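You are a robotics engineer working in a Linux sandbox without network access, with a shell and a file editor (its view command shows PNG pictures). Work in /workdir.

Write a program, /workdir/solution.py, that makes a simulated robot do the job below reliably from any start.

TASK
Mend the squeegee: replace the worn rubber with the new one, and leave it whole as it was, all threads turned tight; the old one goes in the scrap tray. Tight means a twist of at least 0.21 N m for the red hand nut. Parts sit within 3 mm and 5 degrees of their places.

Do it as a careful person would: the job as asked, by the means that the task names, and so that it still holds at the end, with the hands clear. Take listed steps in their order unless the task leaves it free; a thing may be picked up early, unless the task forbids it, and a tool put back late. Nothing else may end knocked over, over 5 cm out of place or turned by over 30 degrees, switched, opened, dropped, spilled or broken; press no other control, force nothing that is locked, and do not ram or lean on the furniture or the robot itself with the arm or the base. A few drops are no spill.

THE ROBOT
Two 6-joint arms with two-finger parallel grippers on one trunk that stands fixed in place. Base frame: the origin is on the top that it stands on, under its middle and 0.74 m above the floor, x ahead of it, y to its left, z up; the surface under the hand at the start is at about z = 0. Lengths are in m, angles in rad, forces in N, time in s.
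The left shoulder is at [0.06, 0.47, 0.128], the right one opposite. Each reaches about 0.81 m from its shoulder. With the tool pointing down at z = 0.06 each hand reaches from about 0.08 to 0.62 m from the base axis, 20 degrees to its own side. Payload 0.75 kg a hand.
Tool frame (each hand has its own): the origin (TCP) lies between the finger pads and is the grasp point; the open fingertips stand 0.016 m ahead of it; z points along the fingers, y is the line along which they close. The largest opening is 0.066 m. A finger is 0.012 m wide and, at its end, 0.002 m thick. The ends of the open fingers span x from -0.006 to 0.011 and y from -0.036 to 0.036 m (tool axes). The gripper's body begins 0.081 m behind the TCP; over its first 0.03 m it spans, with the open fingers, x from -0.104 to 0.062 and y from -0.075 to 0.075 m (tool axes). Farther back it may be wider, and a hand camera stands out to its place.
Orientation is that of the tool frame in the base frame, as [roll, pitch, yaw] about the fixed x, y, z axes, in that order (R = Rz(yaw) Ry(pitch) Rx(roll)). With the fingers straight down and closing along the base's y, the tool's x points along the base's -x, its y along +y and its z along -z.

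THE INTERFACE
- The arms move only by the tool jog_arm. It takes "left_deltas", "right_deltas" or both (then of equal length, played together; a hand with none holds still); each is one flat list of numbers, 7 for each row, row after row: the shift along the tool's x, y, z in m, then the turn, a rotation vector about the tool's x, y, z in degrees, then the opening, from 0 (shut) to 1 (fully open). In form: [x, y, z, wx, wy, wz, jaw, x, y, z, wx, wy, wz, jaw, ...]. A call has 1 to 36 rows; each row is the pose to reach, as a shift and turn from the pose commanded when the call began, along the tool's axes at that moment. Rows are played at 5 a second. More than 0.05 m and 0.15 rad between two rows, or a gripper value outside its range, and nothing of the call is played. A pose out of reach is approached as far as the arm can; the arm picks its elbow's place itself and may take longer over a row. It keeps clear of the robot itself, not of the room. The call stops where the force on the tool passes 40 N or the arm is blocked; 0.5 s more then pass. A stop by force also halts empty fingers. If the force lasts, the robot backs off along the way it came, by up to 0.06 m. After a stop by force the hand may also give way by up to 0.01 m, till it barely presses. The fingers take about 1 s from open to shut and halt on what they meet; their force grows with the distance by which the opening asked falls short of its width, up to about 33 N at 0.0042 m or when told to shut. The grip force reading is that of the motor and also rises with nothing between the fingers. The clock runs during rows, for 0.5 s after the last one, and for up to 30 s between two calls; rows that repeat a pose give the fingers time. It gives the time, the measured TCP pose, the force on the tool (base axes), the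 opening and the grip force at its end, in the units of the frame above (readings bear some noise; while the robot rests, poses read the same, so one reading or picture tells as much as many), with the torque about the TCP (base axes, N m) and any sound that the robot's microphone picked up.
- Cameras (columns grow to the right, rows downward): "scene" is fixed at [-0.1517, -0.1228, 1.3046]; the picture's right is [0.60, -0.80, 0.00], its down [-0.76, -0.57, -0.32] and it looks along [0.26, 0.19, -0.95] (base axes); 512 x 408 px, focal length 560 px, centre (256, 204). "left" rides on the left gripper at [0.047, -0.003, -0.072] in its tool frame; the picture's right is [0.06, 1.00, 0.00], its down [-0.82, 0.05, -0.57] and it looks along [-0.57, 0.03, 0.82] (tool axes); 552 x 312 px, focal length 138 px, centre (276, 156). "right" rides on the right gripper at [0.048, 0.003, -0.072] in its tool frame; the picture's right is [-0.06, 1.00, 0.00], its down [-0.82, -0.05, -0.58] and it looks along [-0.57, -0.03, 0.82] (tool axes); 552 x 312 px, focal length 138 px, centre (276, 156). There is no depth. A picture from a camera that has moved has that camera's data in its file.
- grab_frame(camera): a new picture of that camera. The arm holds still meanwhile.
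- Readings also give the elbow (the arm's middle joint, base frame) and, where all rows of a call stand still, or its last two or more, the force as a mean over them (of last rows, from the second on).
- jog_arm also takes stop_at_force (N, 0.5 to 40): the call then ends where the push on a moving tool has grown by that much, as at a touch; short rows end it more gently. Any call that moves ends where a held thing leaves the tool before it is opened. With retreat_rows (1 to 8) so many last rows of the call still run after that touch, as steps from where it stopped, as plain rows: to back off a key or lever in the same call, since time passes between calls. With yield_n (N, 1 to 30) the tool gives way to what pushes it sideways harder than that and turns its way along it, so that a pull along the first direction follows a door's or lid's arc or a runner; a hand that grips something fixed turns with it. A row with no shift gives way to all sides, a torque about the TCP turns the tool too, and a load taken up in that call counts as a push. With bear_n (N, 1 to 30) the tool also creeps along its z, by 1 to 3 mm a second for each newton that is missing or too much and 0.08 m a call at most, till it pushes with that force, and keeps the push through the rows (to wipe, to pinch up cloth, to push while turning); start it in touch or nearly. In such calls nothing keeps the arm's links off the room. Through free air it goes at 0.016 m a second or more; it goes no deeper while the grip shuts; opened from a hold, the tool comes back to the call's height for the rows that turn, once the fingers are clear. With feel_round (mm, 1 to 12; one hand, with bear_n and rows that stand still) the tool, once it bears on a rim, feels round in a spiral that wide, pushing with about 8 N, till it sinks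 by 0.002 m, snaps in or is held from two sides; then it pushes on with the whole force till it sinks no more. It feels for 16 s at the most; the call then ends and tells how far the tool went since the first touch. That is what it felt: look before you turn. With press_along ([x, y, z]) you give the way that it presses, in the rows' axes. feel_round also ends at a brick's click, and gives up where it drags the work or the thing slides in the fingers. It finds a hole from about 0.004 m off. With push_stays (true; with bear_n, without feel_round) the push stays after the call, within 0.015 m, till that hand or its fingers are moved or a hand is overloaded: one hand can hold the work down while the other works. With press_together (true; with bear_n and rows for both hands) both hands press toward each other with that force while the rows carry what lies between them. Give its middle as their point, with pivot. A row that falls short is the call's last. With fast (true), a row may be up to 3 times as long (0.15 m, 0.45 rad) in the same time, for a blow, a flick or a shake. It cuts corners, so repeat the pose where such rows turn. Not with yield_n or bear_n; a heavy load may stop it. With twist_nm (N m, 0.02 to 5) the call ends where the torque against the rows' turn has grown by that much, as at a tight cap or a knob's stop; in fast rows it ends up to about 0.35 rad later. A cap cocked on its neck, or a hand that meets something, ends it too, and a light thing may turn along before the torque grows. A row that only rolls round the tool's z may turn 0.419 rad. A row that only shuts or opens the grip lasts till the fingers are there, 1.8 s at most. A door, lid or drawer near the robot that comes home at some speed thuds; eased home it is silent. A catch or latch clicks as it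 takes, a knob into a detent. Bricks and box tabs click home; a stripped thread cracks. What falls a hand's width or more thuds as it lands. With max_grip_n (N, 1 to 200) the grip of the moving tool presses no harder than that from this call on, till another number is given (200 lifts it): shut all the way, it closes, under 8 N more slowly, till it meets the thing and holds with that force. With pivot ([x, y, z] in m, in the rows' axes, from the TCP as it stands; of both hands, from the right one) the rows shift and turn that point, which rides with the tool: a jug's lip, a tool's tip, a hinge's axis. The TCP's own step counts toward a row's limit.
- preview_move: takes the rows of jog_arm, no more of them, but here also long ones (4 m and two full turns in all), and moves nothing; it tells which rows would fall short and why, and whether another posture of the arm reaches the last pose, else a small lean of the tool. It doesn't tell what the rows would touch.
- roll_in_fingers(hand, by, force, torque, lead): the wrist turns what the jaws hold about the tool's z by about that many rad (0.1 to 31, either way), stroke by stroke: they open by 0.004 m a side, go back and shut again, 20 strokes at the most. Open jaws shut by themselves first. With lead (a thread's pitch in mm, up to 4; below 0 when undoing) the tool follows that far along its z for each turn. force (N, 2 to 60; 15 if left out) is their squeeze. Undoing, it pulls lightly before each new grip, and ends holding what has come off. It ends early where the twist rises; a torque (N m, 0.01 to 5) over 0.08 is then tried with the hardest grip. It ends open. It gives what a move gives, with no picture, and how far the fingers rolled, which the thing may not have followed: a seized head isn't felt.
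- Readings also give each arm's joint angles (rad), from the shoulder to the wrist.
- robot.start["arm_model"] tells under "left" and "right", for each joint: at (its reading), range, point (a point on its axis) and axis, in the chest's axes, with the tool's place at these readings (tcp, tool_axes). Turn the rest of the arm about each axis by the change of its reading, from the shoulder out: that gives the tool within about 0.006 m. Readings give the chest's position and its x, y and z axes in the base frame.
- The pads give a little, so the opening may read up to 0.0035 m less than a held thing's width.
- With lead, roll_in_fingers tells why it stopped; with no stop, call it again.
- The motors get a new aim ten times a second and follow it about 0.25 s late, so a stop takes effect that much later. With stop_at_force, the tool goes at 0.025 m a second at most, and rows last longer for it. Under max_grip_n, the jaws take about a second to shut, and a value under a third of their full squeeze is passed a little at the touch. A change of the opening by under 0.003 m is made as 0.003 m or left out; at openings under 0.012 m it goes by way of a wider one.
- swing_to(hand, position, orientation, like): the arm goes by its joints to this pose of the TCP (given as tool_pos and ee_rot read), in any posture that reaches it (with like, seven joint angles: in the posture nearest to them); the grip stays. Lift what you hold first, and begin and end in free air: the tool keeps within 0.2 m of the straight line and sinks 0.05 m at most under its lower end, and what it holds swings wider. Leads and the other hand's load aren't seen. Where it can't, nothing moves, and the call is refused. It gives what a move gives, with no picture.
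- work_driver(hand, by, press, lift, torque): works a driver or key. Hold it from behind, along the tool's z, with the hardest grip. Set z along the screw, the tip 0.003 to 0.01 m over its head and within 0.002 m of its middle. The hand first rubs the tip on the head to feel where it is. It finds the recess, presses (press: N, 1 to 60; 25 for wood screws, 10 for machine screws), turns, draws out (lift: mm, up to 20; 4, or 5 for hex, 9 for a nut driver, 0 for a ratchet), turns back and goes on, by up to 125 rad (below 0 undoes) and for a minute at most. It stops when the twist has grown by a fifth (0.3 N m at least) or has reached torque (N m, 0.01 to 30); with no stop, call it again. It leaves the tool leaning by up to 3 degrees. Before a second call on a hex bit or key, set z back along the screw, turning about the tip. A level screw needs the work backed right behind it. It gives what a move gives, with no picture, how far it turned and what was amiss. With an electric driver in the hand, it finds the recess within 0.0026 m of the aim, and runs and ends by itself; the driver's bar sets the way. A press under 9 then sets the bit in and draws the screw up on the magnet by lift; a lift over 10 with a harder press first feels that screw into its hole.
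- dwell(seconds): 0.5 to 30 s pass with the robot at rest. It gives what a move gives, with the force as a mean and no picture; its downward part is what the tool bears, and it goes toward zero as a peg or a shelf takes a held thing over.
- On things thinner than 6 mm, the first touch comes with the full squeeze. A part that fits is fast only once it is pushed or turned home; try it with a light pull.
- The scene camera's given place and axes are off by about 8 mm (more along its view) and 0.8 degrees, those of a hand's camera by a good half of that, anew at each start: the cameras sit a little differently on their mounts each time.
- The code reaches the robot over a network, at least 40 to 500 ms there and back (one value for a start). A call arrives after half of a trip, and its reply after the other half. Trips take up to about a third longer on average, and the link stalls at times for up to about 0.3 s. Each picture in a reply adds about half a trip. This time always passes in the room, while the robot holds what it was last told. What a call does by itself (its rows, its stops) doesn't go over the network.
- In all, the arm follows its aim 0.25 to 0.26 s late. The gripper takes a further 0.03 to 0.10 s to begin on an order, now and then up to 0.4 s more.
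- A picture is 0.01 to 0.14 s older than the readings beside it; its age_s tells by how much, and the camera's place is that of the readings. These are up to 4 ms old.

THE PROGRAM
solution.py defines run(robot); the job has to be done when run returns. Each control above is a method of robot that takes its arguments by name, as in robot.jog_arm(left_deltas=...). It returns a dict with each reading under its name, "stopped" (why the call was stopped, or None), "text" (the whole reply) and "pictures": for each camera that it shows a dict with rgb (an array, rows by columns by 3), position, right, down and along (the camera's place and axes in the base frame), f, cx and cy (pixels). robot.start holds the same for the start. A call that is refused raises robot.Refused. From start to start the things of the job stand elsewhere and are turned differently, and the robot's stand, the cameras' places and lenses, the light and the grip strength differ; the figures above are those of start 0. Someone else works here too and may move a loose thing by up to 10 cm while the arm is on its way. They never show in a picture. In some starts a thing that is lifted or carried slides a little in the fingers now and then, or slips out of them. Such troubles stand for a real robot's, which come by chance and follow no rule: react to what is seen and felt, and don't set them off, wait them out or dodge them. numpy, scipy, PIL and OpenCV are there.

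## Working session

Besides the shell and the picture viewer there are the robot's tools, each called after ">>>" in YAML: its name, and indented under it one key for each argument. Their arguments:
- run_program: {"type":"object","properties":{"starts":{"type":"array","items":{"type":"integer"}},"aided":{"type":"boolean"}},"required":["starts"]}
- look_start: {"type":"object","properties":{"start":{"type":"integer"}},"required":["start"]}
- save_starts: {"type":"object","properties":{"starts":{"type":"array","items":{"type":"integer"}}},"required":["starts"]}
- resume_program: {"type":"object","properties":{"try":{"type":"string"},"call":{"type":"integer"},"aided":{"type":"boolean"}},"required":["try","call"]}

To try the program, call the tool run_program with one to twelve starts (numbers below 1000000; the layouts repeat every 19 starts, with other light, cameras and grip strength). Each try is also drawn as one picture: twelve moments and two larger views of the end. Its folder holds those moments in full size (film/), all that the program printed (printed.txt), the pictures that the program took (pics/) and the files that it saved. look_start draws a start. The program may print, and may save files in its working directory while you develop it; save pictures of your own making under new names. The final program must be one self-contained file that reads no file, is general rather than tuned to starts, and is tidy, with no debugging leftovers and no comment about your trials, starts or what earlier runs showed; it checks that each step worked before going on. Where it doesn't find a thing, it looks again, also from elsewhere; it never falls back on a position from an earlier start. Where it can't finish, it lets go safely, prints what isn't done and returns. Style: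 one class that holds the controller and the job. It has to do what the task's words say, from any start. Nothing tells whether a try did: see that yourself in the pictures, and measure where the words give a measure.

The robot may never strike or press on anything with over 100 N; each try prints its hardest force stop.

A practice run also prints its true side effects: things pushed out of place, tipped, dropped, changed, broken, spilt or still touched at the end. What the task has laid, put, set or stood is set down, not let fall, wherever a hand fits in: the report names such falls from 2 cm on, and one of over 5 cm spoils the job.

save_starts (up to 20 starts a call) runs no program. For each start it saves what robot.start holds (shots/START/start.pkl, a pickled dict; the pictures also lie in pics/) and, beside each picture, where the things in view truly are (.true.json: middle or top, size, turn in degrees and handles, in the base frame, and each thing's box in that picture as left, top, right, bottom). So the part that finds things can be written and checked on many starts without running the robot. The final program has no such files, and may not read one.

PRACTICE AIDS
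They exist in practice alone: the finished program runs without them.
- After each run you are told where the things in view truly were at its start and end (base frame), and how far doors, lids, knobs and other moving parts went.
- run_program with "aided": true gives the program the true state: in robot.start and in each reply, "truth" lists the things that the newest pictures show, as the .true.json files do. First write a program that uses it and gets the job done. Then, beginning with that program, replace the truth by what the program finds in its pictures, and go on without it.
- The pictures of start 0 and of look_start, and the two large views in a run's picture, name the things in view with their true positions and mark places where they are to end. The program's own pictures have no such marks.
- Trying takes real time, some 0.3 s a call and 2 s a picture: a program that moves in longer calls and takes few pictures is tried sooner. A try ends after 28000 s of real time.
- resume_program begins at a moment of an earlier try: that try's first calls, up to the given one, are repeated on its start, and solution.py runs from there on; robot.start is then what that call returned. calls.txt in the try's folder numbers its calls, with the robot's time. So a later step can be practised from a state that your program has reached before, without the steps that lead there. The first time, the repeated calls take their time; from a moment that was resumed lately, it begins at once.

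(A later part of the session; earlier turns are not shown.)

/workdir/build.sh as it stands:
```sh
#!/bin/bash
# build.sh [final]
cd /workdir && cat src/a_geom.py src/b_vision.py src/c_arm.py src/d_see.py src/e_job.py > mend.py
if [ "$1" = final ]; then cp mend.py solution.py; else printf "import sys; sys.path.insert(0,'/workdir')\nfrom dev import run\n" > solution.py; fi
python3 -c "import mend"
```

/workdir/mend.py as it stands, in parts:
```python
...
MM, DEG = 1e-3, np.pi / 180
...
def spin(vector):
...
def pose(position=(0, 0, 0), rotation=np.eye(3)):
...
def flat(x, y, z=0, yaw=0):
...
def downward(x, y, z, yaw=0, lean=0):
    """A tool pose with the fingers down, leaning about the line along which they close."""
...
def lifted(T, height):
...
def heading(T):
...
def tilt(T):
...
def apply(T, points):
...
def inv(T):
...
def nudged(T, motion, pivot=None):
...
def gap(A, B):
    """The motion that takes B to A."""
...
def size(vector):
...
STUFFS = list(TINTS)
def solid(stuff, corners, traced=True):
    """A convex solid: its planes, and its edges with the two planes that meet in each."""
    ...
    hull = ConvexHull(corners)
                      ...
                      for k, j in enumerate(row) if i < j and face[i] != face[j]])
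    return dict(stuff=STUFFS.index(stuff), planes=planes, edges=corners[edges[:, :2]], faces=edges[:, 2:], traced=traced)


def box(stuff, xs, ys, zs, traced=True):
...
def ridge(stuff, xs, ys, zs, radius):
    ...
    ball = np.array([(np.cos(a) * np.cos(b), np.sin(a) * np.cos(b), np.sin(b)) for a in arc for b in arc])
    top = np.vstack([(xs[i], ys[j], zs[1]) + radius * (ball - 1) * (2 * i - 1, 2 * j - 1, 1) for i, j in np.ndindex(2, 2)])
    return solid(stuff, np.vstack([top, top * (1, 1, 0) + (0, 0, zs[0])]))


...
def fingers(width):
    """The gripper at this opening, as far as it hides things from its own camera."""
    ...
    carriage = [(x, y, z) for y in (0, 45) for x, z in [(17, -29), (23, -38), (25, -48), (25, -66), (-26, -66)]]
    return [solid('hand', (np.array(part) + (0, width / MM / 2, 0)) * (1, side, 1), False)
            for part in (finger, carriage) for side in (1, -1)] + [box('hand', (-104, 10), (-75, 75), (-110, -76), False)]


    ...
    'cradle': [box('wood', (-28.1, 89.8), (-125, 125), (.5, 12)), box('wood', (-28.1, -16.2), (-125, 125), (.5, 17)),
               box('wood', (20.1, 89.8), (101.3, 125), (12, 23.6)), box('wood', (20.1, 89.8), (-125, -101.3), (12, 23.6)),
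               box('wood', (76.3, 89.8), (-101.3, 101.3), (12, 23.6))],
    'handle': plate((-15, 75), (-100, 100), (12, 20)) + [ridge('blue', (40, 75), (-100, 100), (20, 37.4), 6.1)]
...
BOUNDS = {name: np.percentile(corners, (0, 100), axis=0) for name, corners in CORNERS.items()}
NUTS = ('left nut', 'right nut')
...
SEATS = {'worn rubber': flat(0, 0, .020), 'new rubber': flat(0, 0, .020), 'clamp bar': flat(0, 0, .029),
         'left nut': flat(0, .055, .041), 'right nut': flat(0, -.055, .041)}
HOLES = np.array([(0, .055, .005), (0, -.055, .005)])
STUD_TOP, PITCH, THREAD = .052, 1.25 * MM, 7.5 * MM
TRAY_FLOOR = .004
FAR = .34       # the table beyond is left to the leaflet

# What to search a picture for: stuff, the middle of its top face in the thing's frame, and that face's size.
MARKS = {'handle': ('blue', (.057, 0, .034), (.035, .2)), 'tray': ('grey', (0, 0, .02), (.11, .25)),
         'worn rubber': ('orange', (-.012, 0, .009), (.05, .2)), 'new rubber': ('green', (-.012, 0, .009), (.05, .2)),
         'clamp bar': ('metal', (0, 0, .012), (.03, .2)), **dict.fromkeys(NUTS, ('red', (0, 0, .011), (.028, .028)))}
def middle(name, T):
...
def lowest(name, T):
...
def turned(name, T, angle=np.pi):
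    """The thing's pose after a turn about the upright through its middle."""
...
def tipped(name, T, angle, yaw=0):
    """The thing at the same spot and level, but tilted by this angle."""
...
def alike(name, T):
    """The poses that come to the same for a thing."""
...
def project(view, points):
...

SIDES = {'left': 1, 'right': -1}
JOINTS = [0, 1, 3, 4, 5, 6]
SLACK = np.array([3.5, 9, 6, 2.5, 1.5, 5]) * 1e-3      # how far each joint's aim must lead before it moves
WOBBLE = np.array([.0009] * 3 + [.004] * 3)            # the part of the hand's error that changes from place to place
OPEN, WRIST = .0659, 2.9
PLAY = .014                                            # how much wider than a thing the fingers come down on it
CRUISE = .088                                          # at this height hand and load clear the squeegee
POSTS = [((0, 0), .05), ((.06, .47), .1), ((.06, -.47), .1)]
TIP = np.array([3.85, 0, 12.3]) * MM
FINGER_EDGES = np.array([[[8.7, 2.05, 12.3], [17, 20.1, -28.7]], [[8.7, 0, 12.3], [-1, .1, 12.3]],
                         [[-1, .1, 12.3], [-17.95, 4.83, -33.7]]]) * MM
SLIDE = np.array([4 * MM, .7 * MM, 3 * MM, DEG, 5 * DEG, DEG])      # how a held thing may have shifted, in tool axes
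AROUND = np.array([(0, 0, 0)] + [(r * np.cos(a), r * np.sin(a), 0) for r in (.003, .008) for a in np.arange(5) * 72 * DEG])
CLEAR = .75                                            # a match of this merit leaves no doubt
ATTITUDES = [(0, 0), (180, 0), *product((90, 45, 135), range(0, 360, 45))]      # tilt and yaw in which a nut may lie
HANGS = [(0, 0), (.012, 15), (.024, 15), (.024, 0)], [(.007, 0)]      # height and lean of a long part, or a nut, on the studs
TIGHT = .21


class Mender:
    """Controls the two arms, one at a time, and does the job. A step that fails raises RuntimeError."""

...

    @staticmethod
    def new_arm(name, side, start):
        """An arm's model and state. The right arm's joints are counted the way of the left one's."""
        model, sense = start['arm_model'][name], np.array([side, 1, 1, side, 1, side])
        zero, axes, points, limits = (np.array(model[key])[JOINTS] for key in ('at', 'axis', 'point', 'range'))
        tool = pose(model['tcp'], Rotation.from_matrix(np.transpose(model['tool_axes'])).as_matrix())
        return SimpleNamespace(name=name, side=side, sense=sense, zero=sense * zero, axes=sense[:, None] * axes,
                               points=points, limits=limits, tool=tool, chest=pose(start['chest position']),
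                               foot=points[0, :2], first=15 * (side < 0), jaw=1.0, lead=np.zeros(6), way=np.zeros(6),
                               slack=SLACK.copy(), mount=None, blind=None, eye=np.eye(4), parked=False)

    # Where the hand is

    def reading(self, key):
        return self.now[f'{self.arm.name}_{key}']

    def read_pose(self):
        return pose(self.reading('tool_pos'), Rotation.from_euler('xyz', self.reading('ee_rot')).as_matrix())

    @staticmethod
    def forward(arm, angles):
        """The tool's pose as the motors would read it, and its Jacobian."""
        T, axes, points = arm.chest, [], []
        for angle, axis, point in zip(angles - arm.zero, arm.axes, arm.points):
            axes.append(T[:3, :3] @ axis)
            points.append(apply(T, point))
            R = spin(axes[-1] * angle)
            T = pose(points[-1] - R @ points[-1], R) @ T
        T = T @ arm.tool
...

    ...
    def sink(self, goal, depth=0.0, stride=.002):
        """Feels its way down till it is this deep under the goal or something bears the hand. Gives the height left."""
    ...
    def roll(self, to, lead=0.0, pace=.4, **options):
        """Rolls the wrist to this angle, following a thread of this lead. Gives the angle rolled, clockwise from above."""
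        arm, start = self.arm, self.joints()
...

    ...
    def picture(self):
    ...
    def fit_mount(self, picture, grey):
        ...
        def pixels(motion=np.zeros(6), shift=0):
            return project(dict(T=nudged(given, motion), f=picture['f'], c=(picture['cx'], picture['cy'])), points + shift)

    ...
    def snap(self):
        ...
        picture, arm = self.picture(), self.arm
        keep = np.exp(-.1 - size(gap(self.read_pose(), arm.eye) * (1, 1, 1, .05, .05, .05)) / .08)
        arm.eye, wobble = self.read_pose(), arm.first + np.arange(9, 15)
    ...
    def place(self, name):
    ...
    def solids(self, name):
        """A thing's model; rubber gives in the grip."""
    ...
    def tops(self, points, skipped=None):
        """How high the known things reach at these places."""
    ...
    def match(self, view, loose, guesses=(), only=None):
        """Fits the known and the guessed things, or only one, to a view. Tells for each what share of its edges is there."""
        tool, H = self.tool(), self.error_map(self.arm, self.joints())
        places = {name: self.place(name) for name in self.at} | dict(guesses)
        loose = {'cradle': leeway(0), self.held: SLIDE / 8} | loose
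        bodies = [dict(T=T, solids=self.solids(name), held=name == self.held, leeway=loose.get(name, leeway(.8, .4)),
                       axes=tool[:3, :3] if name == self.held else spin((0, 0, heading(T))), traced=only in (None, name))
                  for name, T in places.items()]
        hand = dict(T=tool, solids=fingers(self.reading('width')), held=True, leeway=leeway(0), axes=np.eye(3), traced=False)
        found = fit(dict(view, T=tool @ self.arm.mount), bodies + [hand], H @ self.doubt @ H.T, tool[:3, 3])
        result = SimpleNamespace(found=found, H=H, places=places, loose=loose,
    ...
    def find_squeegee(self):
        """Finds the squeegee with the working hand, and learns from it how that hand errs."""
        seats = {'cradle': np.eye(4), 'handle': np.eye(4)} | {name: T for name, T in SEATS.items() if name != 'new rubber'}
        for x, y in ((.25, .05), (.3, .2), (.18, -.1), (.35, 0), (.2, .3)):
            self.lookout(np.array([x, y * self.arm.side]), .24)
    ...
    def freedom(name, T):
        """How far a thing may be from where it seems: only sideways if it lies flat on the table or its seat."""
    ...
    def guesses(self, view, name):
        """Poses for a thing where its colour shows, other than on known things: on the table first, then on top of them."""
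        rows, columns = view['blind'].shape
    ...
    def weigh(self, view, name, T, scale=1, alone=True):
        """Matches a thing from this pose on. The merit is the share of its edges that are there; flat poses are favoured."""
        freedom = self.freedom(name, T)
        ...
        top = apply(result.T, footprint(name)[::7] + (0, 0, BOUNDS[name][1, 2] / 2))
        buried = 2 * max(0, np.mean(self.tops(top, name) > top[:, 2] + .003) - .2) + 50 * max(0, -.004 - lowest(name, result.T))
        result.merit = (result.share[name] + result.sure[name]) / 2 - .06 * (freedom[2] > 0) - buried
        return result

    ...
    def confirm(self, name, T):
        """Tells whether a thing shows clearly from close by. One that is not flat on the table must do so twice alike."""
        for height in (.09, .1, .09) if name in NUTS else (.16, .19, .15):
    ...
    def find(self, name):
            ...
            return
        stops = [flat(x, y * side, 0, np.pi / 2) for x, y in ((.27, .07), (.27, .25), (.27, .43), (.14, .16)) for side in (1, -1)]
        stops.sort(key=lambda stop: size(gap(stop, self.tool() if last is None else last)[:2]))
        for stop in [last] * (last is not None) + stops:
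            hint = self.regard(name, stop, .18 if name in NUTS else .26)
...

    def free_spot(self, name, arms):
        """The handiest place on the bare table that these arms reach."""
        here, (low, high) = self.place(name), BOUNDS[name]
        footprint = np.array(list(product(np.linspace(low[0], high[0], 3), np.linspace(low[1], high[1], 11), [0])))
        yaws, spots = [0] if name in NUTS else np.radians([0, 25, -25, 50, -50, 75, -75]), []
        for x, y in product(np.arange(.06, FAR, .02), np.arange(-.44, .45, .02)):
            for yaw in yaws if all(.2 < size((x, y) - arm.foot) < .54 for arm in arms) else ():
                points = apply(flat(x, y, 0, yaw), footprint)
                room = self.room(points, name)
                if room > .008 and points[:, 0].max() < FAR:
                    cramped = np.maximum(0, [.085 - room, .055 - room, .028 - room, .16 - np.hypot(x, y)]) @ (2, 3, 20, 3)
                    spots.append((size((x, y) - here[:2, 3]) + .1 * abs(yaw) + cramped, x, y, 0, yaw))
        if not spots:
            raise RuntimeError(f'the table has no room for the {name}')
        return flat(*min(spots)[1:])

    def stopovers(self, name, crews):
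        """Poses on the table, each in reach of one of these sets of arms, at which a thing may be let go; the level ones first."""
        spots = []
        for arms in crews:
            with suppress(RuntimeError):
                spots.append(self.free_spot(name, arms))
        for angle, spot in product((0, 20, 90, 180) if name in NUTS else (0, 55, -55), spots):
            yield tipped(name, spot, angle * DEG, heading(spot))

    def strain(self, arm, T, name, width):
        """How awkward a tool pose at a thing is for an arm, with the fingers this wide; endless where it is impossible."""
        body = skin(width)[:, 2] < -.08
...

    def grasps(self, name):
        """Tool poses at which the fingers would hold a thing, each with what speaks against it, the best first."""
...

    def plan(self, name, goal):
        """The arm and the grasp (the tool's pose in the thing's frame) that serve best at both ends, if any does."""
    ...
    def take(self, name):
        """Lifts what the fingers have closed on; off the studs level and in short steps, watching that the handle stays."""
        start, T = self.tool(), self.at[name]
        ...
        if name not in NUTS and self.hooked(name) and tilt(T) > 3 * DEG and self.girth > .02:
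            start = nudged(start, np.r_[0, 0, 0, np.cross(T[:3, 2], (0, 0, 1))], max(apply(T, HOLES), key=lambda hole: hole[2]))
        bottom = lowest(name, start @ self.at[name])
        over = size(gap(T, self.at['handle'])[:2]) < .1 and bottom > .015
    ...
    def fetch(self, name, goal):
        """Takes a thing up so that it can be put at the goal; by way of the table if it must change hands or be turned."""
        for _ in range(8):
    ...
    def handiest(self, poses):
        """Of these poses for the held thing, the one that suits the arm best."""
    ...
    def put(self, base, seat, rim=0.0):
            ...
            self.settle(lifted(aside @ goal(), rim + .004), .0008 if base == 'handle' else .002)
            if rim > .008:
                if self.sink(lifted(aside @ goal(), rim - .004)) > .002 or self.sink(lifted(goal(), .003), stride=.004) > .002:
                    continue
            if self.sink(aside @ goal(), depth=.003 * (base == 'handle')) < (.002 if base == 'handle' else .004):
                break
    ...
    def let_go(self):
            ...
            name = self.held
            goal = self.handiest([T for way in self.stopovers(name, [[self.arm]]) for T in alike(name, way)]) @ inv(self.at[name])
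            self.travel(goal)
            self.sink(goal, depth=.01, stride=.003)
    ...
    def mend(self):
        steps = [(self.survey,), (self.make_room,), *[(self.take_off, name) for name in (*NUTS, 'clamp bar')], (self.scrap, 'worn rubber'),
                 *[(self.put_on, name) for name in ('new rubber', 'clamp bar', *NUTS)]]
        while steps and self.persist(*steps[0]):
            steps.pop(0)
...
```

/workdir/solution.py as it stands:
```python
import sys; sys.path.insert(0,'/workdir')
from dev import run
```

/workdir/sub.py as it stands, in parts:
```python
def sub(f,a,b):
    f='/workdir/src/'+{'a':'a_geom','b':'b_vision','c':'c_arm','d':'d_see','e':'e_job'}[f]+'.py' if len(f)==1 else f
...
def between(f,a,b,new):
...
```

```bash
cd /workdir && python3 - <<'E'
from sub import *
sub('a',"""    return dict(stuff=STUFFS.index(stuff), planes=planes, edges=corners[edges[:, :2]], faces=edges[:, 2:], traced=traced)""",
"""    return dict(stuff=STUFFS.index(stuff), planes=planes, edges=corners[edges[:, :2]], faces=edges[:, 2:],
                traced=traced)""")
sub('a',"""    top = np.vstack([(xs[i], ys[j], zs[1]) + radius * (ball - 1) * (2 * i - 1, 2 * j - 1, 1) for i, j in np.ndindex(2, 2)])""",
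"""    top = np.vstack([(xs[i], ys[j], zs[1]) + radius * (ball - 1) * (2 * i - 1, 2 * j - 1, 1)
                     for i, j in np.ndindex(2, 2)])""")
sub('a',"""    return [solid('hand', (np.array(part) + (0, width / MM / 2, 0)) * (1, side, 1), False)
            for part in (finger, carriage) for side in (1, -1)] + [box('hand', (-104, 10), (-75, 75), (-110, -76), False)]""",
"""    body = box('hand', (-104, 10), (-75, 75), (-110, -76), False)
    return [solid('hand', (np.array(part) + (0, width / MM / 2, 0)) * (1, side, 1), False)
            for part in (finger, carriage) for side in (1, -1)] + [body]""")
sub('a',"""               box('wood', (20.1, 89.8), (101.3, 125), (12, 23.6)), box('wood', (20.1, 89.8), (-125, -101.3), (12, 23.6)),
""","""               *[box('wood', (20.1, 89.8), (side * 101.3, side * 125), (12, 23.6)) for side in (1, -1)],
""")
between('c','SIDES = ','class Mender','''SIDES = {'left': 1, 'right': -1}
JOINTS = [0, 1, 3, 4, 5, 6]                         # the third reading belongs to no joint
SLACK = np.array([3.5, 9, 6, 2.5, 1.5, 5]) * 1e-3   # how far each joint's aim must lead before it moves
WOBBLE = np.array([.0009] * 3 + [.004] * 3)         # the part of the hand's error that changes from place to place
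OPEN, WRIST = .0659, 2.9                            # the widest opening, and how far the wrist rolls either way
PLAY = .014                                         # how much wider than a thing the fingers come down on it
CRUISE = .088                                       # at this height the hand clears the squeegee
POSTS = [((0, 0), .05), ((.06, .47), .1), ((.06, -.47), .1)]        # middle and radius of the robot's three feet
TIP = np.array([3.85, 0, 12.3]) * MM
FINGER_EDGES = np.array([[[8.7, 2.05, 12.3], [17, 20.1, -28.7]], [[8.7, 0, 12.3], [-1, .1, 12.3]],
                         [[-1, .1, 12.3], [-17.95, 4.83, -33.7]]]) * MM
SLIDE = np.array([4 * MM, .7 * MM, 3 * MM, DEG, 5 * DEG, DEG])      # how a held thing may have shifted, in tool axes
LEVER = np.array([1, 1, 1, .05, .05, .05])                          # weighs a turn against a shift
AROUND = np.array([(0, 0, 0)] + [spin((0, 0, k * 72 * DEG))[:, 0] * r for r in (.003, .008) for k in range(5)])
CLEAR = .75                                                         # a match of this merit leaves no doubt


''')
sub('a',"""TRAY_FLOOR = .004
FAR = .34       # the table beyond is left to the leaflet
""","""TIGHT = .21     # the twist asked for at a nut
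TRAY_FLOOR = .004
FAR = .34       # the table beyond is left to the leaflet

# How a dropped part may come to rest: tilt and yaw of a nut; height and lean of a long part, or a nut, on the studs.
ATTITUDES = [(0, 0), (180, 0), *product((90, 45, 135), range(0, 360, 45))]
HANGS = [(0, 0), (.012, 15), (.024, 15), (.024, 0)], [(.007, 0)]
""")
sub('c','''"""Rolls the wrist to this angle, following a thread of this lead. Gives the angle rolled, clockwise from above."""''','''"""Rolls the wrist to this angle along a thread of this lead. Gives the angle rolled, clockwise from above."""''')
sub('d',"""            return project(dict(T=nudged(given, motion), f=picture['f'], c=(picture['cx'], picture['cy'])), points + shift)""",
"""            camera = dict(T=nudged(given, motion), f=picture['f'], c=(picture['cx'], picture['cy']))
            return project(camera, points + shift)""")
sub('d','size(gap(self.read_pose(), arm.eye) * (1, 1, 1, .05, .05, .05))','size(gap(self.read_pose(), arm.eye) * LEVER)')
sub('d','''"""Fits the known and the guessed things, or only one, to a view. Tells for each what share of its edges is there."""''',
'''"""Fits the known and the guessed things, or only one, to a view.

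        For each, 'share' is how much of its outline shows, and 'sure' the lesser of that along it and across it.
        """''')
sub('d',"""        bodies = [dict(T=T, solids=self.solids(name), held=name == self.held, leeway=loose.get(name, leeway(.8, .4)),
                       axes=tool[:3, :3] if name == self.held else spin((0, 0, heading(T))), traced=only in (None, name))
                  for name, T in places.items()]
        hand = dict(T=tool, solids=fingers(self.reading('width')), held=True, leeway=leeway(0), axes=np.eye(3), traced=False)
""","""        bodies = [dict(T=T, solids=self.solids(name), held=name == self.held, traced=only in (None, name),
                       axes=tool[:3, :3] if name == self.held else spin((0, 0, heading(T))),
                       leeway=loose.get(name, leeway(.8, .4))) for name, T in places.items()]
        hand = dict(T=tool, solids=fingers(self.reading('width')), held=True, traced=False, axes=np.eye(3),
                    leeway=leeway(0))
""")
sub('d',"""        seats = {'cradle': np.eye(4), 'handle': np.eye(4)} | {name: T for name, T in SEATS.items() if name != 'new rubber'}
""","""        seats = {'cradle': np.eye(4), 'handle': np.eye(4), **SEATS}
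        del seats['new rubber']
""")
sub('d','''"""Poses for a thing where its colour shows, other than on known things: on the table first, then on top of them."""''','''"""Poses for a thing: on the studs, and where its colour shows, on the table or on top of known things."""''')
sub('d','''"""Matches a thing from this pose on. The merit is the share of its edges that are there; flat poses are favoured."""''','''"""Matches a thing from this pose on. The merit is the share of its outline that shows, less what is odd."""''')
sub('d',"""        buried = 2 * max(0, np.mean(self.tops(top, name) > top[:, 2] + .003) - .2) + 50 * max(0, -.004 - lowest(name, result.T))
        result.merit = (result.share[name] + result.sure[name]) / 2 - .06 * (freedom[2] > 0) - buried
""","""        buried, sunk = np.mean(self.tops(top, name) > top[:, 2] + .003), -lowest(name, result.T)
        odd = .06 * (freedom[2] > 0) + 2 * max(0, buried - .2) + 50 * max(0, sunk - .004)
        result.merit = (result.share[name] + result.sure[name]) / 2 - odd
""")
sub('d','''"""Tells whether a thing shows clearly from close by. One that is not flat on the table must do so twice alike."""''','''"""Tells whether a thing shows clearly from close by. One that does not lie flat must do so twice alike."""''')
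sub('d',"""        stops = [flat(x, y * side, 0, np.pi / 2) for x, y in ((.27, .07), (.27, .25), (.27, .43), (.14, .16)) for side in (1, -1)]
""","""        stops = [flat(x, y * side, 0, np.pi / 2) for x, y in ((.27, .07), (.27, .25), (.27, .43), (.14, .16))
                 for side in (1, -1)]
""")
between('e','    def free_spot(','    def strain(','''    def free_spot(self, name, arms):
        """The handiest place on the bare table that these arms reach."""
        here, (low, high) = self.place(name), BOUNDS[name]
        base = np.mgrid[low[0]:high[0]:3j, low[1]:high[1]:11j, 0:1].reshape(3, -1).T
        yaws, spots = [0] if name in NUTS else np.radians([0, 25, -25, 50, -50, 75, -75]), []
        for x, y in product(np.arange(.06, FAR, .02), np.arange(-.44, .45, .02)):
            for yaw in yaws if all(.2 < size((x, y) - arm.foot) < .54 for arm in arms) else ():
                points = apply(flat(x, y, 0, yaw), base)
                room = self.room(points, name)
                if room > .008 and points[:, 0].max() < FAR:
                    lack = np.maximum(0, [.085 - room, .055 - room, .028 - room, .16 - np.hypot(x, y)])
                    spots.append((size((x, y) - here[:2, 3]) + .1 * abs(yaw) + lack @ (2, 3, 20, 3), x, y, 0, yaw))
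        if not spots:
            raise RuntimeError(f'the table has no room for the {name}')
        return flat(*min(spots)[1:])

    def stopovers(self, name, crews):
        """Poses on the table at which a thing may be let go, each in reach of one of these sets of arms."""
        spots = []
        for arms in crews:
            with suppress(RuntimeError):
                spots.append(self.free_spot(name, arms))
        for angle, spot in product((0, 20, 90, 180) if name in NUTS else (0, 55, -55), spots):
            yield tipped(name, spot, angle * DEG, heading(spot))

''')
sub('e','''"""How awkward a tool pose at a thing is for an arm, with the fingers this wide; endless where it is impossible."""''','''"""How awkward a tool pose at a thing is for an arm, with the fingers this wide; infinite if impossible."""''')
between('e','    def grasps(','    def plan(','''    @staticmethod
    def nut_grasps(T):
        """Tool poses at which the fingers would hold a nut by its rim, each with what speaks against it."""
        base = flat(*middle(NUTS[0], T), np.arctan2(T[1, 2], T[0, 2]) if size(T[:2, 2]) > .1 else heading(T))
        for yaw, lean, depth in product(range(0, 360, 45), (0, 12, -12, 24, -24, 35, -35, 44, -44, -52), (5.3, 3, 1)):
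            tool = base @ downward(0, 0, 0, yaw * DEG, lean * DEG) @ pose((TIP[0] * (lean == 0), 0, depth * MM) - TIP)
            if abs(tool[:3, 1] @ T[:3, 2]) < .2:
                yield abs(lean) / 30 + (5.3 - depth) / 5, tool

    @staticmethod
    def strip_grasps(name, T):
        """The same for the bar or a rubber: by its edges or, if it leans steeply, by its faces."""
        (low, high), x = BOUNDS[name], MARKS[name][1][0]
        holds = [(0, pose((x, 0, .002))), (1, pose((x, 0, .005)))]
        if tilt(T) > 42 * DEG:
            holds = [(1, pose((edge - side * .014, 0, high[2] / 2), spin((0, side * np.pi / 2, 0))))
                     for side, edge in ((-1, low[0]), (1, high[0]))]
        for (cost, hold), yaw, lean, along in product(holds, (90, -90), (0, 12, -12, 24, -24, -36), range(-75, 76, 25)):
            tool = T @ hold @ downward(0, along * MM, abs(lean) / 9 * MM, yaw * DEG, lean * DEG) @ pose(-TIP)
            yield cost + abs(lean) / 15 + abs(along) / 20, tool

    def grasps(self, name):
        """The ways to grasp a thing, the best first; those that went wrong just now count for less."""
        options = self.nut_grasps(self.at[name]) if name in NUTS else self.strip_grasps(name, self.at[name])
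        return sorted(((cost + 1.5 * sum(size(gap(tool, bad) * LEVER) < .012 for bad in self.failed), tool)
                       for cost, tool in options), key=lambda option: option[0])

''')
sub('e','''"""Lifts what the fingers have closed on; off the studs level and in short steps, watching that the handle stays."""''','''"""Lifts what the fingers grip; off the studs level and in short steps, watching that the handle stays."""''')
sub('e',"""            start = nudged(start, np.r_[0, 0, 0, np.cross(T[:3, 2], (0, 0, 1))], max(apply(T, HOLES), key=lambda hole: hole[2]))
""","""            upper_hole = max(apply(T, HOLES), key=lambda hole: hole[2])
            start = nudged(start, np.r_[0, 0, 0, np.cross(T[:3, 2], (0, 0, 1))], upper_hole)
""")
sub('e','''"""Takes a thing up so that it can be put at the goal; by way of the table if it must change hands or be turned."""''','''"""Takes a thing up so that it can go to the goal; by way of the table if it must change hands or turn."""''')
sub('e',"""            if rim > .008:
                if self.sink(lifted(aside @ goal(), rim - .004)) > .002 or self.sink(lifted(goal(), .003), stride=.004) > .002:
                    continue
""","""            if rim > .008 and (self.sink(lifted(aside @ goal(), rim - .004)) > .002
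                               or self.sink(lifted(goal(), .003), stride=.004) > .002):
                continue
""")
sub('e',"""            goal = self.handiest([T for way in self.stopovers(name, [[self.arm]]) for T in alike(name, way)]) @ inv(self.at[name])
""","""            spots = [T for way in self.stopovers(name, [[self.arm]]) for T in alike(name, way)]
            goal = self.handiest(spots) @ inv(self.at[name])
""")
sub('e',"""        steps = [(self.survey,), (self.make_room,), *[(self.take_off, name) for name in (*NUTS, 'clamp bar')], (self.scrap, 'worn rubber'),
                 *[(self.put_on, name) for name in ('new rubber', 'clamp bar', *NUTS)]]
""","""        steps = [(self.survey,), (self.make_room,), *[(self.take_off, name) for name in (*NUTS, 'clamp bar')],
                 (self.scrap, 'worn rubber'), *[(self.put_on, name) for name in ('new rubber', 'clamp bar', *NUTS)]]
""")
E
./build.sh; awk 'length>120 {print FILENAME":"FNR": "$0}' src/*.py; python3 -m pyflakes mend.py 2>&1 | head; python3 tmp/t7.py 037_start225:114:"worn rubber" 2>&1 | tail -4
```

```text
python3.13: No module named pyflakes
  plan worn rubber to [243.3 393.    4. ] tilt 0 None 2.3s
  plan worn rubber to [ 60. 180.   0.] tilt 0 None 2.2s
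  plan worn rubber to [ 47.5 180.   10.6] tilt 55 None 1.1s
  plan worn rubber to [ 62.3 180.   30.3] tilt 55 None 1.1s
```

>>> run_program:
  starts: [300,301,302,303,304,305,306,307,308,309,310,311]
  aided: true

```text
start 300: the program ran to its end; ended at 1148 s after 657 calls; force stops 0; side effects: none; picture: runs/040_start300/film.png
truly, at the start (base frame, m): new rubber middle [0.394, -0.336, 0.005], turned -22.0 degrees; clamp bar middle [0.28, 0.0, 0.035], turned -90.0 degrees; red hand nut middle [0.28, 0.055, 0.049], turned -90.0 degrees; red hand nut middle [0.28, -0.055, 0.049], turned -90.0 degrees; worn rubber middle [0.268, 0.0, 0.025], turned -90.0 degrees; scrap tray top [0.257, 0.283, 0.004], turned -72.0 degrees; squeegee handle middle [0.31, 0.0, 0.032], turned -90.0 degrees; leaflet middle [0.538, 0.103, 0.133], turned -70.0 degrees; scrap tray middle [0.257, 0.283, 0.015], turned -72.0 degrees
truly, at the end (base frame, m): new rubber middle [0.268, 0.002, 0.024], turned -91.0 degrees; clamp bar middle [0.281, 0.002, 0.035], turned -91.0 degrees; red hand nut middle [0.281, 0.056, 0.049], turned -3.0 degrees; red hand nut middle [0.28, -0.054, 0.049], turned 92.0 degrees; worn rubber middle [0.259, 0.283, 0.009], turned -72.0 degrees; scrap tray top [0.258, 0.283, 0.004], turned -72.0 degrees; scrap tray middle [0.258, 0.283, 0.015], turned -72.0 degrees; leaflet middle [0.538, 0.103, 0.133], turned -70.0 degrees; squeegee handle middle [0.31, 0.001, 0.032], turned -91.0 degrees
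The squeegee is mended.
injected {} twists ['0.37', '0.56'] slips 0

start 301: the program ran to its end; ended at 1159 s after 638 calls; force stops 0; side effects: none; picture: runs/040_start301/film.png
truly, at the start (base frame, m): new rubber middle [0.223, -0.274, 0.005], turned -132.0 degrees; clamp bar middle [0.23, 0.05, 0.035], turned -90.0 degrees; red hand nut middle [0.23, 0.105, 0.049], turned -90.0 degrees; red hand nut middle [0.23, -0.005, 0.049], turned -90.0 degrees; worn rubber middle [0.218, 0.05, 0.025], turned -90.0 degrees; scrap tray top [0.253, 0.386, 0.004], turned -116.0 degrees; leaflet middle [0.503, -0.042, 0.133], turned -106.0 degrees; squeegee handle middle [0.26, 0.05, 0.032], turned -90.0 degrees; scrap tray middle [0.253, 0.386, 0.015], turned -116.0 degrees
truly, at the end (base frame, m): new rubber middle [0.218, 0.051, 0.024], turned -90.0 degrees; clamp bar middle [0.231, 0.051, 0.035], turned -91.0 degrees; red hand nut middle [0.231, 0.106, 0.049], turned 0.0 degrees; red hand nut middle [0.23, -0.004, 0.049], turned 144.0 degrees; worn rubber middle [0.253, 0.385, 0.009], turned 63.0 degrees; scrap tray top [0.253, 0.386, 0.004], turned -116.0 degrees; scrap tray middle [0.253, 0.386, 0.015], turned -116.0 degrees; squeegee handle middle [0.26, 0.051, 0.032], turned -91.0 degrees; leaflet middle [0.503, -0.042, 0.133], turned -106.0 degrees; blue ink tub middle [0.68, -0.41, 0.04], turned -78.0 degrees
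The squeegee is mended.
injected {} twists ['0.41', '0.36'] slips 0

start 302: the program ran to its end; ended at 1085 s after 678 calls; force stops 0; side effects: none; picture: runs/040_start302/film.png
truly, at the start (base frame, m): new rubber middle [0.36, -0.32, 0.005], turned -8.0 degrees; clamp bar middle [0.23, -0.05, 0.035], turned -90.0 degrees; red hand nut middle [0.23, 0.005, 0.049], turned -90.0 degrees; red hand nut middle [0.23, -0.105, 0.049], turned -90.0 degrees; worn rubber middle [0.218, -0.05, 0.025], turned -90.0 degrees; scrap tray top [0.266, 0.261, 0.004], turned -84.0 degrees; leaflet middle [0.528, 0.029, 0.133], turned -88.0 degrees; squeegee handle middle [0.26, -0.05, 0.032], turned -90.0 degrees; scrap tray middle [0.266, 0.261, 0.015], turned -84.0 degrees
truly, at the end (base frame, m): new rubber middle [0.219, -0.049, 0.024], turned -91.0 degrees; clamp bar middle [0.231, -0.048, 0.035], turned -91.0 degrees; red hand nut middle [0.231, 0.006, 0.049], turned -48.0 degrees; red hand nut middle [0.229, -0.104, 0.049], turned -38.0 degrees; worn rubber middle [0.267, 0.259, 0.009], turned -83.0 degrees; scrap tray top [0.267, 0.261, 0.004], turned -84.0 degrees; scrap tray middle [0.267, 0.261, 0.015], turned -84.0 degrees; squeegee handle middle [0.26, -0.049, 0.032], turned -91.0 degrees
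The squeegee is mended.
injected {} twists ['0.40', '0.39'] slips 1

start 303: the program ran to its end; ended at 1053 s after 671 calls; force stops 0; side effects: none; picture: runs/040_start303/film.png
truly, at the start (base frame, m): new rubber middle [0.18, -0.298, 0.005], turned -119.0 degrees; clamp bar middle [0.28, 0.0, 0.035], turned -90.0 degrees; red hand nut middle [0.28, 0.055, 0.049], turned -90.0 degrees; red hand nut middle [0.28, -0.055, 0.049], turned -90.0 degrees; worn rubber middle [0.268, 0.0, 0.025], turned -90.0 degrees; scrap tray top [0.262, 0.316, 0.004], turned -112.0 degrees; squeegee handle middle [0.31, 0.0, 0.032], turned -90.0 degrees; scrap tray middle [0.262, 0.316, 0.015], turned -112.0 degrees; leaflet middle [0.588, -0.031, 0.133], turned -105.0 degrees
truly, at the end (base frame, m): new rubber middle [0.267, 0.0, 0.024], turned -90.0 degrees; clamp bar middle [0.281, 0.002, 0.035], turned -90.0 degrees; red hand nut middle [0.28, 0.056, 0.049], turned -109.0 degrees; red hand nut middle [0.28, -0.054, 0.049], turned 96.0 degrees; worn rubber middle [0.262, 0.316, 0.009], turned -113.0 degrees; scrap tray top [0.262, 0.317, 0.004], turned -112.0 degrees; scrap tray middle [0.262, 0.317, 0.015], turned -112.0 degrees; squeegee handle middle [0.31, 0.001, 0.032], turned -90.0 degrees
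The squeegee is mended.
injected {} twists ['0.41', '0.40'] slips 0

start 304: the program ran to its end; ended at 1133 s after 718 calls; force stops 0; side effects: none; picture: runs/040_start304/film.png
truly, at the start (base frame, m): new rubber middle [0.221, -0.138, 0.005], turned -168.0 degrees; clamp bar middle [0.23, 0.1, 0.035], turned -90.0 degrees; red hand nut middle [0.23, 0.155, 0.049], turned -90.0 degrees; red hand nut middle [0.23, 0.045, 0.049], turned -90.0 degrees; worn rubber middle [0.218, 0.1, 0.025], turned -90.0 degrees; scrap tray top [0.238, 0.424, 0.004], turned -93.0 degrees; yellow ink tub middle [0.65, -0.49, 0.04], turned -110.0 degrees; scrap tray middle [0.238, 0.424, 0.015], turned -93.0 degrees; blue ink tub middle [0.68, -0.36, 0.04], turned -78.0 degrees; squeegee handle middle [0.26, 0.1, 0.032], turned -90.0 degrees; leaflet middle [0.571, 0.057, 0.133], turned -86.0 degrees
truly, at the end (base frame, m): new rubber middle [0.218, 0.101, 0.024], turned -90.0 degrees; clamp bar middle [0.231, 0.1, 0.035], turned -90.0 degrees; red hand nut middle [0.23, 0.155, 0.049], turned 14.0 degrees; red hand nut middle [0.23, 0.045, 0.049], turned -55.0 degrees; worn rubber middle [0.237, 0.424, 0.009], turned -93.0 degrees; scrap tray top [0.238, 0.424, 0.004], turned -93.0 degrees; scrap tray middle [0.238, 0.424, 0.015], turned -93.0 degrees; squeegee handle middle [0.26, 0.1, 0.032], turned -90.0 degrees; yellow ink tub middle [0.65, -0.49, 0.04], turned -110.0 degrees
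The squeegee is mended.
injected {} twists ['0.36', '0.42'] slips 0

start 305: the program ran to its end; ended at 1115 s after 650 calls; force stops 0; side effects: none; picture: runs/040_start305/film.png
truly, at the start (base frame, m): new rubber middle [0.157, -0.292, 0.005], turned -34.0 degrees; clamp bar middle [0.23, -0.05, 0.035], turned -90.0 degrees; red hand nut middle [0.23, 0.005, 0.049], turned -90.0 degrees; red hand nut middle [0.23, -0.105, 0.049], turned -90.0 degrees; worn rubber middle [0.218, -0.05, 0.025], turned -90.0 degrees; scrap tray top [0.243, 0.225, 0.004], turned -84.0 degrees; squeegee handle middle [0.26, -0.05, 0.032], turned -90.0 degrees; leaflet middle [0.508, -0.135, 0.133], turned -100.0 degrees; scrap tray middle [0.243, 0.225, 0.015], turned -84.0 degrees
truly, at the end (base frame, m): new rubber middle [0.219, -0.048, 0.024], turned -91.0 degrees; clamp bar middle [0.231, -0.048, 0.035], turned -90.0 degrees; red hand nut middle [0.231, 0.006, 0.049], turned -134.0 degrees; red hand nut middle [0.23, -0.104, 0.049], turned 84.0 degrees; worn rubber middle [0.243, 0.223, 0.009], turned -84.0 degrees; scrap tray top [0.243, 0.224, 0.004], turned -84.0 degrees; scrap tray middle [0.243, 0.224, 0.015], turned -84.0 degrees; leaflet middle [0.508, -0.135, 0.133], turned -100.0 degrees; squeegee handle middle [0.26, -0.049, 0.032], turned -90.0 degrees
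The squeegee is mended.
injected {} twists ['0.42', '0.44'] slips 0

start 306: the program ran to its end; ended at 1067 s after 655 calls; force stops 0; side effects: none; picture: runs/040_start306/film.png
truly, at the start (base frame, m): new rubber middle [0.106, -0.129, 0.005], turned -21.0 degrees; clamp bar middle [0.28, 0.1, 0.035], turned -90.0 degrees; red hand nut middle [0.28, 0.155, 0.049], turned -90.0 degrees; red hand nut middle [0.28, 0.045, 0.049], turned -90.0 degrees; worn rubber middle [0.268, 0.1, 0.025], turned -90.0 degrees; scrap tray top [0.299, 0.376, 0.004], turned -89.0 degrees; scrap tray middle [0.299, 0.376, 0.015], turned -89.0 degrees; squeegee handle middle [0.31, 0.1, 0.032], turned -90.0 degrees; leaflet middle [0.596, 0.042, 0.133], turned -98.0 degrees
truly, at the end (base frame, m): new rubber middle [0.268, 0.101, 0.024], turned -90.0 degrees; clamp bar middle [0.281, 0.1, 0.035], turned -90.0 degrees; red hand nut middle [0.28, 0.156, 0.049], turned -54.0 degrees; red hand nut middle [0.279, 0.046, 0.049], turned -8.0 degrees; worn rubber middle [0.3, 0.376, 0.009], turned -88.0 degrees; scrap tray top [0.299, 0.376, 0.004], turned -89.0 degrees; scrap tray middle [0.299, 0.376, 0.015], turned -89.0 degrees; squeegee handle middle [0.31, 0.1, 0.032], turned -90.0 degrees
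The squeegee is mended.
injected {} twists ['0.47', '0.46'] slips 0

start 307: the program ran to its end; ended at 1043 s after 660 calls; force stops 0; side effects: none; picture: runs/040_start307/film.png
truly, at the start (base frame, m): new rubber middle [0.13, -0.181, 0.005], turned 111.0 degrees; clamp bar middle [0.23, -0.05, 0.035], turned -90.0 degrees; red hand nut middle [0.23, 0.005, 0.049], turned -90.0 degrees; red hand nut middle [0.23, -0.105, 0.049], turned -90.0 degrees; worn rubber middle [0.218, -0.05, 0.025], turned -90.0 degrees; scrap tray top [0.212, 0.279, 0.004], turned -104.0 degrees; leaflet middle [0.532, -0.008, 0.133], turned -87.0 degrees; squeegee handle middle [0.26, -0.05, 0.032], turned -90.0 degrees; scrap tray middle [0.212, 0.279, 0.015], turned -104.0 degrees
truly, at the end (base frame, m): new rubber middle [0.218, -0.048, 0.024], turned -90.0 degrees; clamp bar middle [0.231, -0.048, 0.035], turned -90.0 degrees; red hand nut middle [0.231, 0.006, 0.049], turned -119.0 degrees; red hand nut middle [0.23, -0.104, 0.049], turned 92.0 degrees; worn rubber middle [0.212, 0.277, 0.009], turned -104.0 degrees; scrap tray top [0.214, 0.277, 0.004], turned -105.0 degrees; scrap tray middle [0.214, 0.277, 0.015], turned -105.0 degrees; squeegee handle middle [0.261, -0.049, 0.032], turned -90.0 degrees
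The squeegee is mended.
injected {} twists ['0.40', '0.37'] slips 0

start 308: the program ran to its end; ended at 1122 s after 670 calls; force stops 0; side effects: none; picture: runs/040_start308/film.png
truly, at the start (base frame, m): new rubber middle [0.144, -0.197, 0.005], turned 130.0 degrees; clamp bar middle [0.28, 0.0, 0.035], turned -90.0 degrees; red hand nut middle [0.28, 0.055, 0.049], turned -90.0 degrees; red hand nut middle [0.28, -0.055, 0.049], turned -90.0 degrees; worn rubber middle [0.268, 0.0, 0.025], turned -90.0 degrees; scrap tray top [0.313, 0.307, 0.004], turned -65.0 degrees; squeegee handle middle [0.31, 0.0, 0.032], turned -90.0 degrees; scrap tray middle [0.313, 0.307, 0.015], turned -65.0 degrees; leaflet middle [0.613, 0.049, 0.133], turned -99.0 degrees
truly, at the end (base frame, m): new rubber middle [0.269, 0.002, 0.024], turned -90.0 degrees; clamp bar middle [0.28, 0.001, 0.035], turned -90.0 degrees; red hand nut middle [0.28, 0.056, 0.049], turned -15.0 degrees; red hand nut middle [0.279, -0.054, 0.049], turned 71.0 degrees; worn rubber middle [0.312, 0.307, 0.009], turned -65.0 degrees; scrap tray top [0.313, 0.307, 0.004], turned -65.0 degrees; scrap tray middle [0.313, 0.307, 0.015], turned -65.0 degrees; squeegee handle middle [0.31, 0.001, 0.032], turned -90.0 degrees
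The squeegee is mended.
injected {} twists ['0.38', '0.40'] slips 0

start 309: the program ran to its end; ended at 1160 s after 673 calls; force stops 0; side effects: none; picture: runs/040_start309/film.png
truly, at the start (base frame, m): new rubber middle [0.16, -0.177, 0.005], turned -82.0 degrees; clamp bar middle [0.28, -0.1, 0.035], turned -90.0 degrees; red hand nut middle [0.28, -0.045, 0.049], turned -90.0 degrees; red hand nut middle [0.28, -0.155, 0.049], turned -90.0 degrees; worn rubber middle [0.268, -0.1, 0.025], turned -90.0 degrees; scrap tray top [0.168, 0.184, 0.004], turned -70.0 degrees; squeegee handle middle [0.31, -0.1, 0.032], turned -90.0 degrees; scrap tray middle [0.168, 0.184, 0.015], turned -70.0 degrees; leaflet middle [0.6, -0.079, 0.133], turned -78.0 degrees
truly, at the end (base frame, m): new rubber middle [0.269, -0.099, 0.024], turned -91.0 degrees; clamp bar middle [0.281, -0.099, 0.035], turned -91.0 degrees; red hand nut middle [0.281, -0.044, 0.049], turned 78.0 degrees; red hand nut middle [0.279, -0.154, 0.049], turned 78.0 degrees; worn rubber middle [0.168, 0.185, 0.009], turned 109.0 degrees; scrap tray top [0.168, 0.185, 0.004], turned -70.0 degrees; scrap tray middle [0.168, 0.185, 0.015], turned -70.0 degrees; squeegee handle middle [0.31, -0.099, 0.032], turned -91.0 degrees
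The squeegee is mended.
injected {} twists ['0.38', '0.55'] slips 1

start 310: the program ran to its end; ended at 1019 s after 616 calls; force stops 0; side effects: none; picture: runs/040_start310/film.png
truly, at the start (base frame, m): new rubber middle [0.162, -0.225, 0.005], turned -111.0 degrees; clamp bar middle [0.28, 0.1, 0.035], turned -90.0 degrees; red hand nut middle [0.28, 0.155, 0.049], turned -90.0 degrees; red hand nut middle [0.28, 0.045, 0.049], turned -90.0 degrees; worn rubber middle [0.268, 0.1, 0.025], turned -90.0 degrees; scrap tray top [0.285, 0.401, 0.004], turned -81.0 degrees; squeegee handle middle [0.31, 0.1, 0.032], turned -90.0 degrees; scrap tray middle [0.285, 0.401, 0.015], turned -81.0 degrees; leaflet middle [0.55, 0.021, 0.133], turned -79.0 degrees
truly, at the end (base frame, m): new rubber middle [0.268, 0.101, 0.024], turned -90.0 degrees; clamp bar middle [0.281, 0.099, 0.035], turned -90.0 degrees; red hand nut middle [0.281, 0.155, 0.049], turned -37.0 degrees; red hand nut middle [0.28, 0.045, 0.049], turned -10.0 degrees; worn rubber middle [0.285, 0.399, 0.009], turned -81.0 degrees; scrap tray top [0.285, 0.4, 0.004], turned -81.0 degrees; scrap tray middle [0.285, 0.4, 0.015], turned -81.0 degrees; squeegee handle middle [0.31, 0.1, 0.032], turned -91.0 degrees
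The squeegee is mended.
injected {} twists ['0.41', '0.43'] slips 0

start 311: the program ran to its end; ended at 1109 s after 642 calls; force stops 0; side effects: none; picture: runs/040_start311/film.png
truly, at the start (base frame, m): new rubber middle [0.174, -0.112, 0.005], turned -84.0 degrees; clamp bar middle [0.28, -0.1, 0.035], turned -90.0 degrees; red hand nut middle [0.28, -0.045, 0.049], turned -90.0 degrees; red hand nut middle [0.28, -0.155, 0.049], turned -90.0 degrees; worn rubber middle [0.268, -0.1, 0.025], turned -90.0 degrees; scrap tray top [0.198, 0.174, 0.004], turned -95.0 degrees; squeegee handle middle [0.31, -0.1, 0.032], turned -90.0 degrees; leaflet middle [0.511, -0.057, 0.133], turned -100.0 degrees; scrap tray middle [0.198, 0.174, 0.015], turned -95.0 degrees
truly, at the end (base frame, m): new rubber middle [0.269, -0.098, 0.024], turned -91.0 degrees; clamp bar middle [0.28, -0.099, 0.035], turned -91.0 degrees; red hand nut middle [0.281, -0.044, 0.049], turned 99.0 degrees; red hand nut middle [0.28, -0.154, 0.049], turned 80.0 degrees; worn rubber middle [0.198, 0.174, 0.009], turned 85.0 degrees; scrap tray top [0.198, 0.174, 0.004], turned -95.0 degrees; scrap tray middle [0.198, 0.174, 0.015], turned -95.0 degrees; squeegee handle middle [0.31, -0.099, 0.032], turned -90.0 degrees; leaflet middle [0.511, -0.057, 0.133], turned -100.0 degrees
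The squeegee is mended.
injected {} twists ['0.36', '0.39'] slips 0
```

```bash
cd /workdir && cat solution.py && for d in runs/040_*; do echo == $d; grep -h "TROUBLE\|STOP\|SLID\|SHOVE" $d/dev.txt | cut -c1-150; done
```

```text
import sys; sys.path.insert(0,'/workdir')
from dev import run
== runs/040_start300
  #541 STOP stopped in row 6 (left hand): the torque grew by the amount asked; the commanded pose is now the measured one
  #649 STOP stopped in row 9 (right hand): the torque grew by the amount asked; the commanded pose is now the measured one
== runs/040_start301
  #528 STOP stopped in row 10 (left hand): the torque grew by the amount asked; the commanded pose is now the measured one
  #631 STOP stopped in row 7 (right hand): the torque grew by the amount asked; the commanded pose is now the measured one
== runs/040_start302
  #356 STOP stopped in row 8 (right hand): the held thing left the tool; the commanded pose is now the measured one
TROUBLE put on new rubber: the new rubber slipped out of the fingers
  #571 STOP stopped in row 6 (left hand): the torque grew by the amount asked; the commanded pose is now the measured one
  #670 STOP stopped in row 7 (right hand): the torque grew by the amount asked; the commanded pose is now the measured one
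== runs/040_start303
  #360 SLID new rubber [-1.5  0.   0.3] [ -0.2 -18.6   0.1]
  #389 SLID new rubber [-1.2 -0.   3. ] [0.1 0.2 0.1]
  #443 SLID clamp bar [-0.1  0.   3.4] [ 0.2 -0.2  0. ]
  #558 STOP stopped in row 12 (left hand): the torque grew by the amount asked; the commanded pose is now the measured one
  #659 STOP stopped in row 6 (right hand): the torque grew by the amount asked; the commanded pose is now the measured one
== runs/040_start304
  #519 SLID left nut [0.4 0.  1.9] [-0.   3.2  0. ]
  #595 STOP stopped in row 7 (left hand): the torque grew by the amount asked; the commanded pose is now the measured one
  #710 STOP stopped in row 7 (left hand): the torque grew by the amount asked; the commanded pose is now the measured one
== runs/040_start305
  #535 STOP stopped in row 9 (left hand): the torque grew by the amount asked; the commanded pose is now the measured one
  #634 STOP stopped in row 5 (right hand): the torque grew by the amount asked; the commanded pose is now the measured one
== runs/040_start306
  #552 STOP stopped in row 10 (left hand): the torque grew by the amount asked; the commanded pose is now the measured one
  #644 STOP stopped in row 9 (left hand): the torque grew by the amount asked; the commanded pose is now the measured one
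== runs/040_start307
  #543 STOP stopped in row 7 (left hand): the torque grew by the amount asked; the commanded pose is now the measured one
  #652 STOP stopped in row 5 (right hand): the torque grew by the amount asked; the commanded pose is now the measured one
== runs/040_start308
  #314 SLID worn rubber [ 0.1 -0.2  2. ] [ 0.2  0.3 -0.1]
  #360 SLID new rubber [-0.1 -0.1  5.7] [ 0.3 -0.   0. ]
  #555 STOP stopped in row 6 (left hand): the torque grew by the amount asked; the commanded pose is now the measured one
  #663 STOP stopped in row 8 (right hand): the torque grew by the amount asked; the commanded pose is now the measured one
== runs/040_start309
  #235 STOP stopped in row 2 (right hand): the held thing left the tool; the commanded pose is now the measured one
TROUBLE take off clamp bar: the clamp bar slipped out of the fingers
  #272 SLID clamp bar [-0.   0.1  4. ] [-0.1 -0.   0.1]
  #559 STOP stopped in row 11 (right hand): the torque grew by the amount asked; the commanded pose is now the measured on
  #665 STOP stopped in row 9 (right hand): the torque grew by the amount asked; the commanded pose is now the measured one
== runs/040_start310
  #501 STOP stopped in row 5 (left hand): the torque grew by the amount asked; the commanded pose is now the measured one
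  #607 STOP stopped in row 11 (left hand): the torque grew by the amount asked; the commanded pose is now the measured one
== runs/040_start311
  #527 STOP stopped in row 10 (right hand): the torque grew by the amount asked; the commanded pose is now the measured on
  #635 STOP stopped in row 11 (right hand): the torque grew by the amount asked; the commanded pose is now the measured on
```

```bash
cd /workdir && ./build.sh final && wc solution.py && head -20 solution.py && rm -rf tmp/src_v4 && cp -r src tmp/src_v4
```

```text
 1452  9414 74252 solution.py
"""Replaces the worn rubber of a squeegee with the new one.

The hand cameras match simple solid models to the edges in their pictures. Each match places the things
and also teaches a Kalman filter how far the hand truly lies from where its motors read it.
"""
from contextlib import suppress
from functools import cache
from itertools import chain, product
from types import SimpleNamespace

import cv2
import numpy as np
from scipy.linalg import block_diag
from scipy.ndimage import uniform_filter1d
from scipy.optimize import least_squares, linprog
from scipy.spatial import ConvexHull
from scipy.spatial.transform import Rotation

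MM, DEG = 1e-3, np.pi / 180
RANDOM = np.random.default_rng(0)
```

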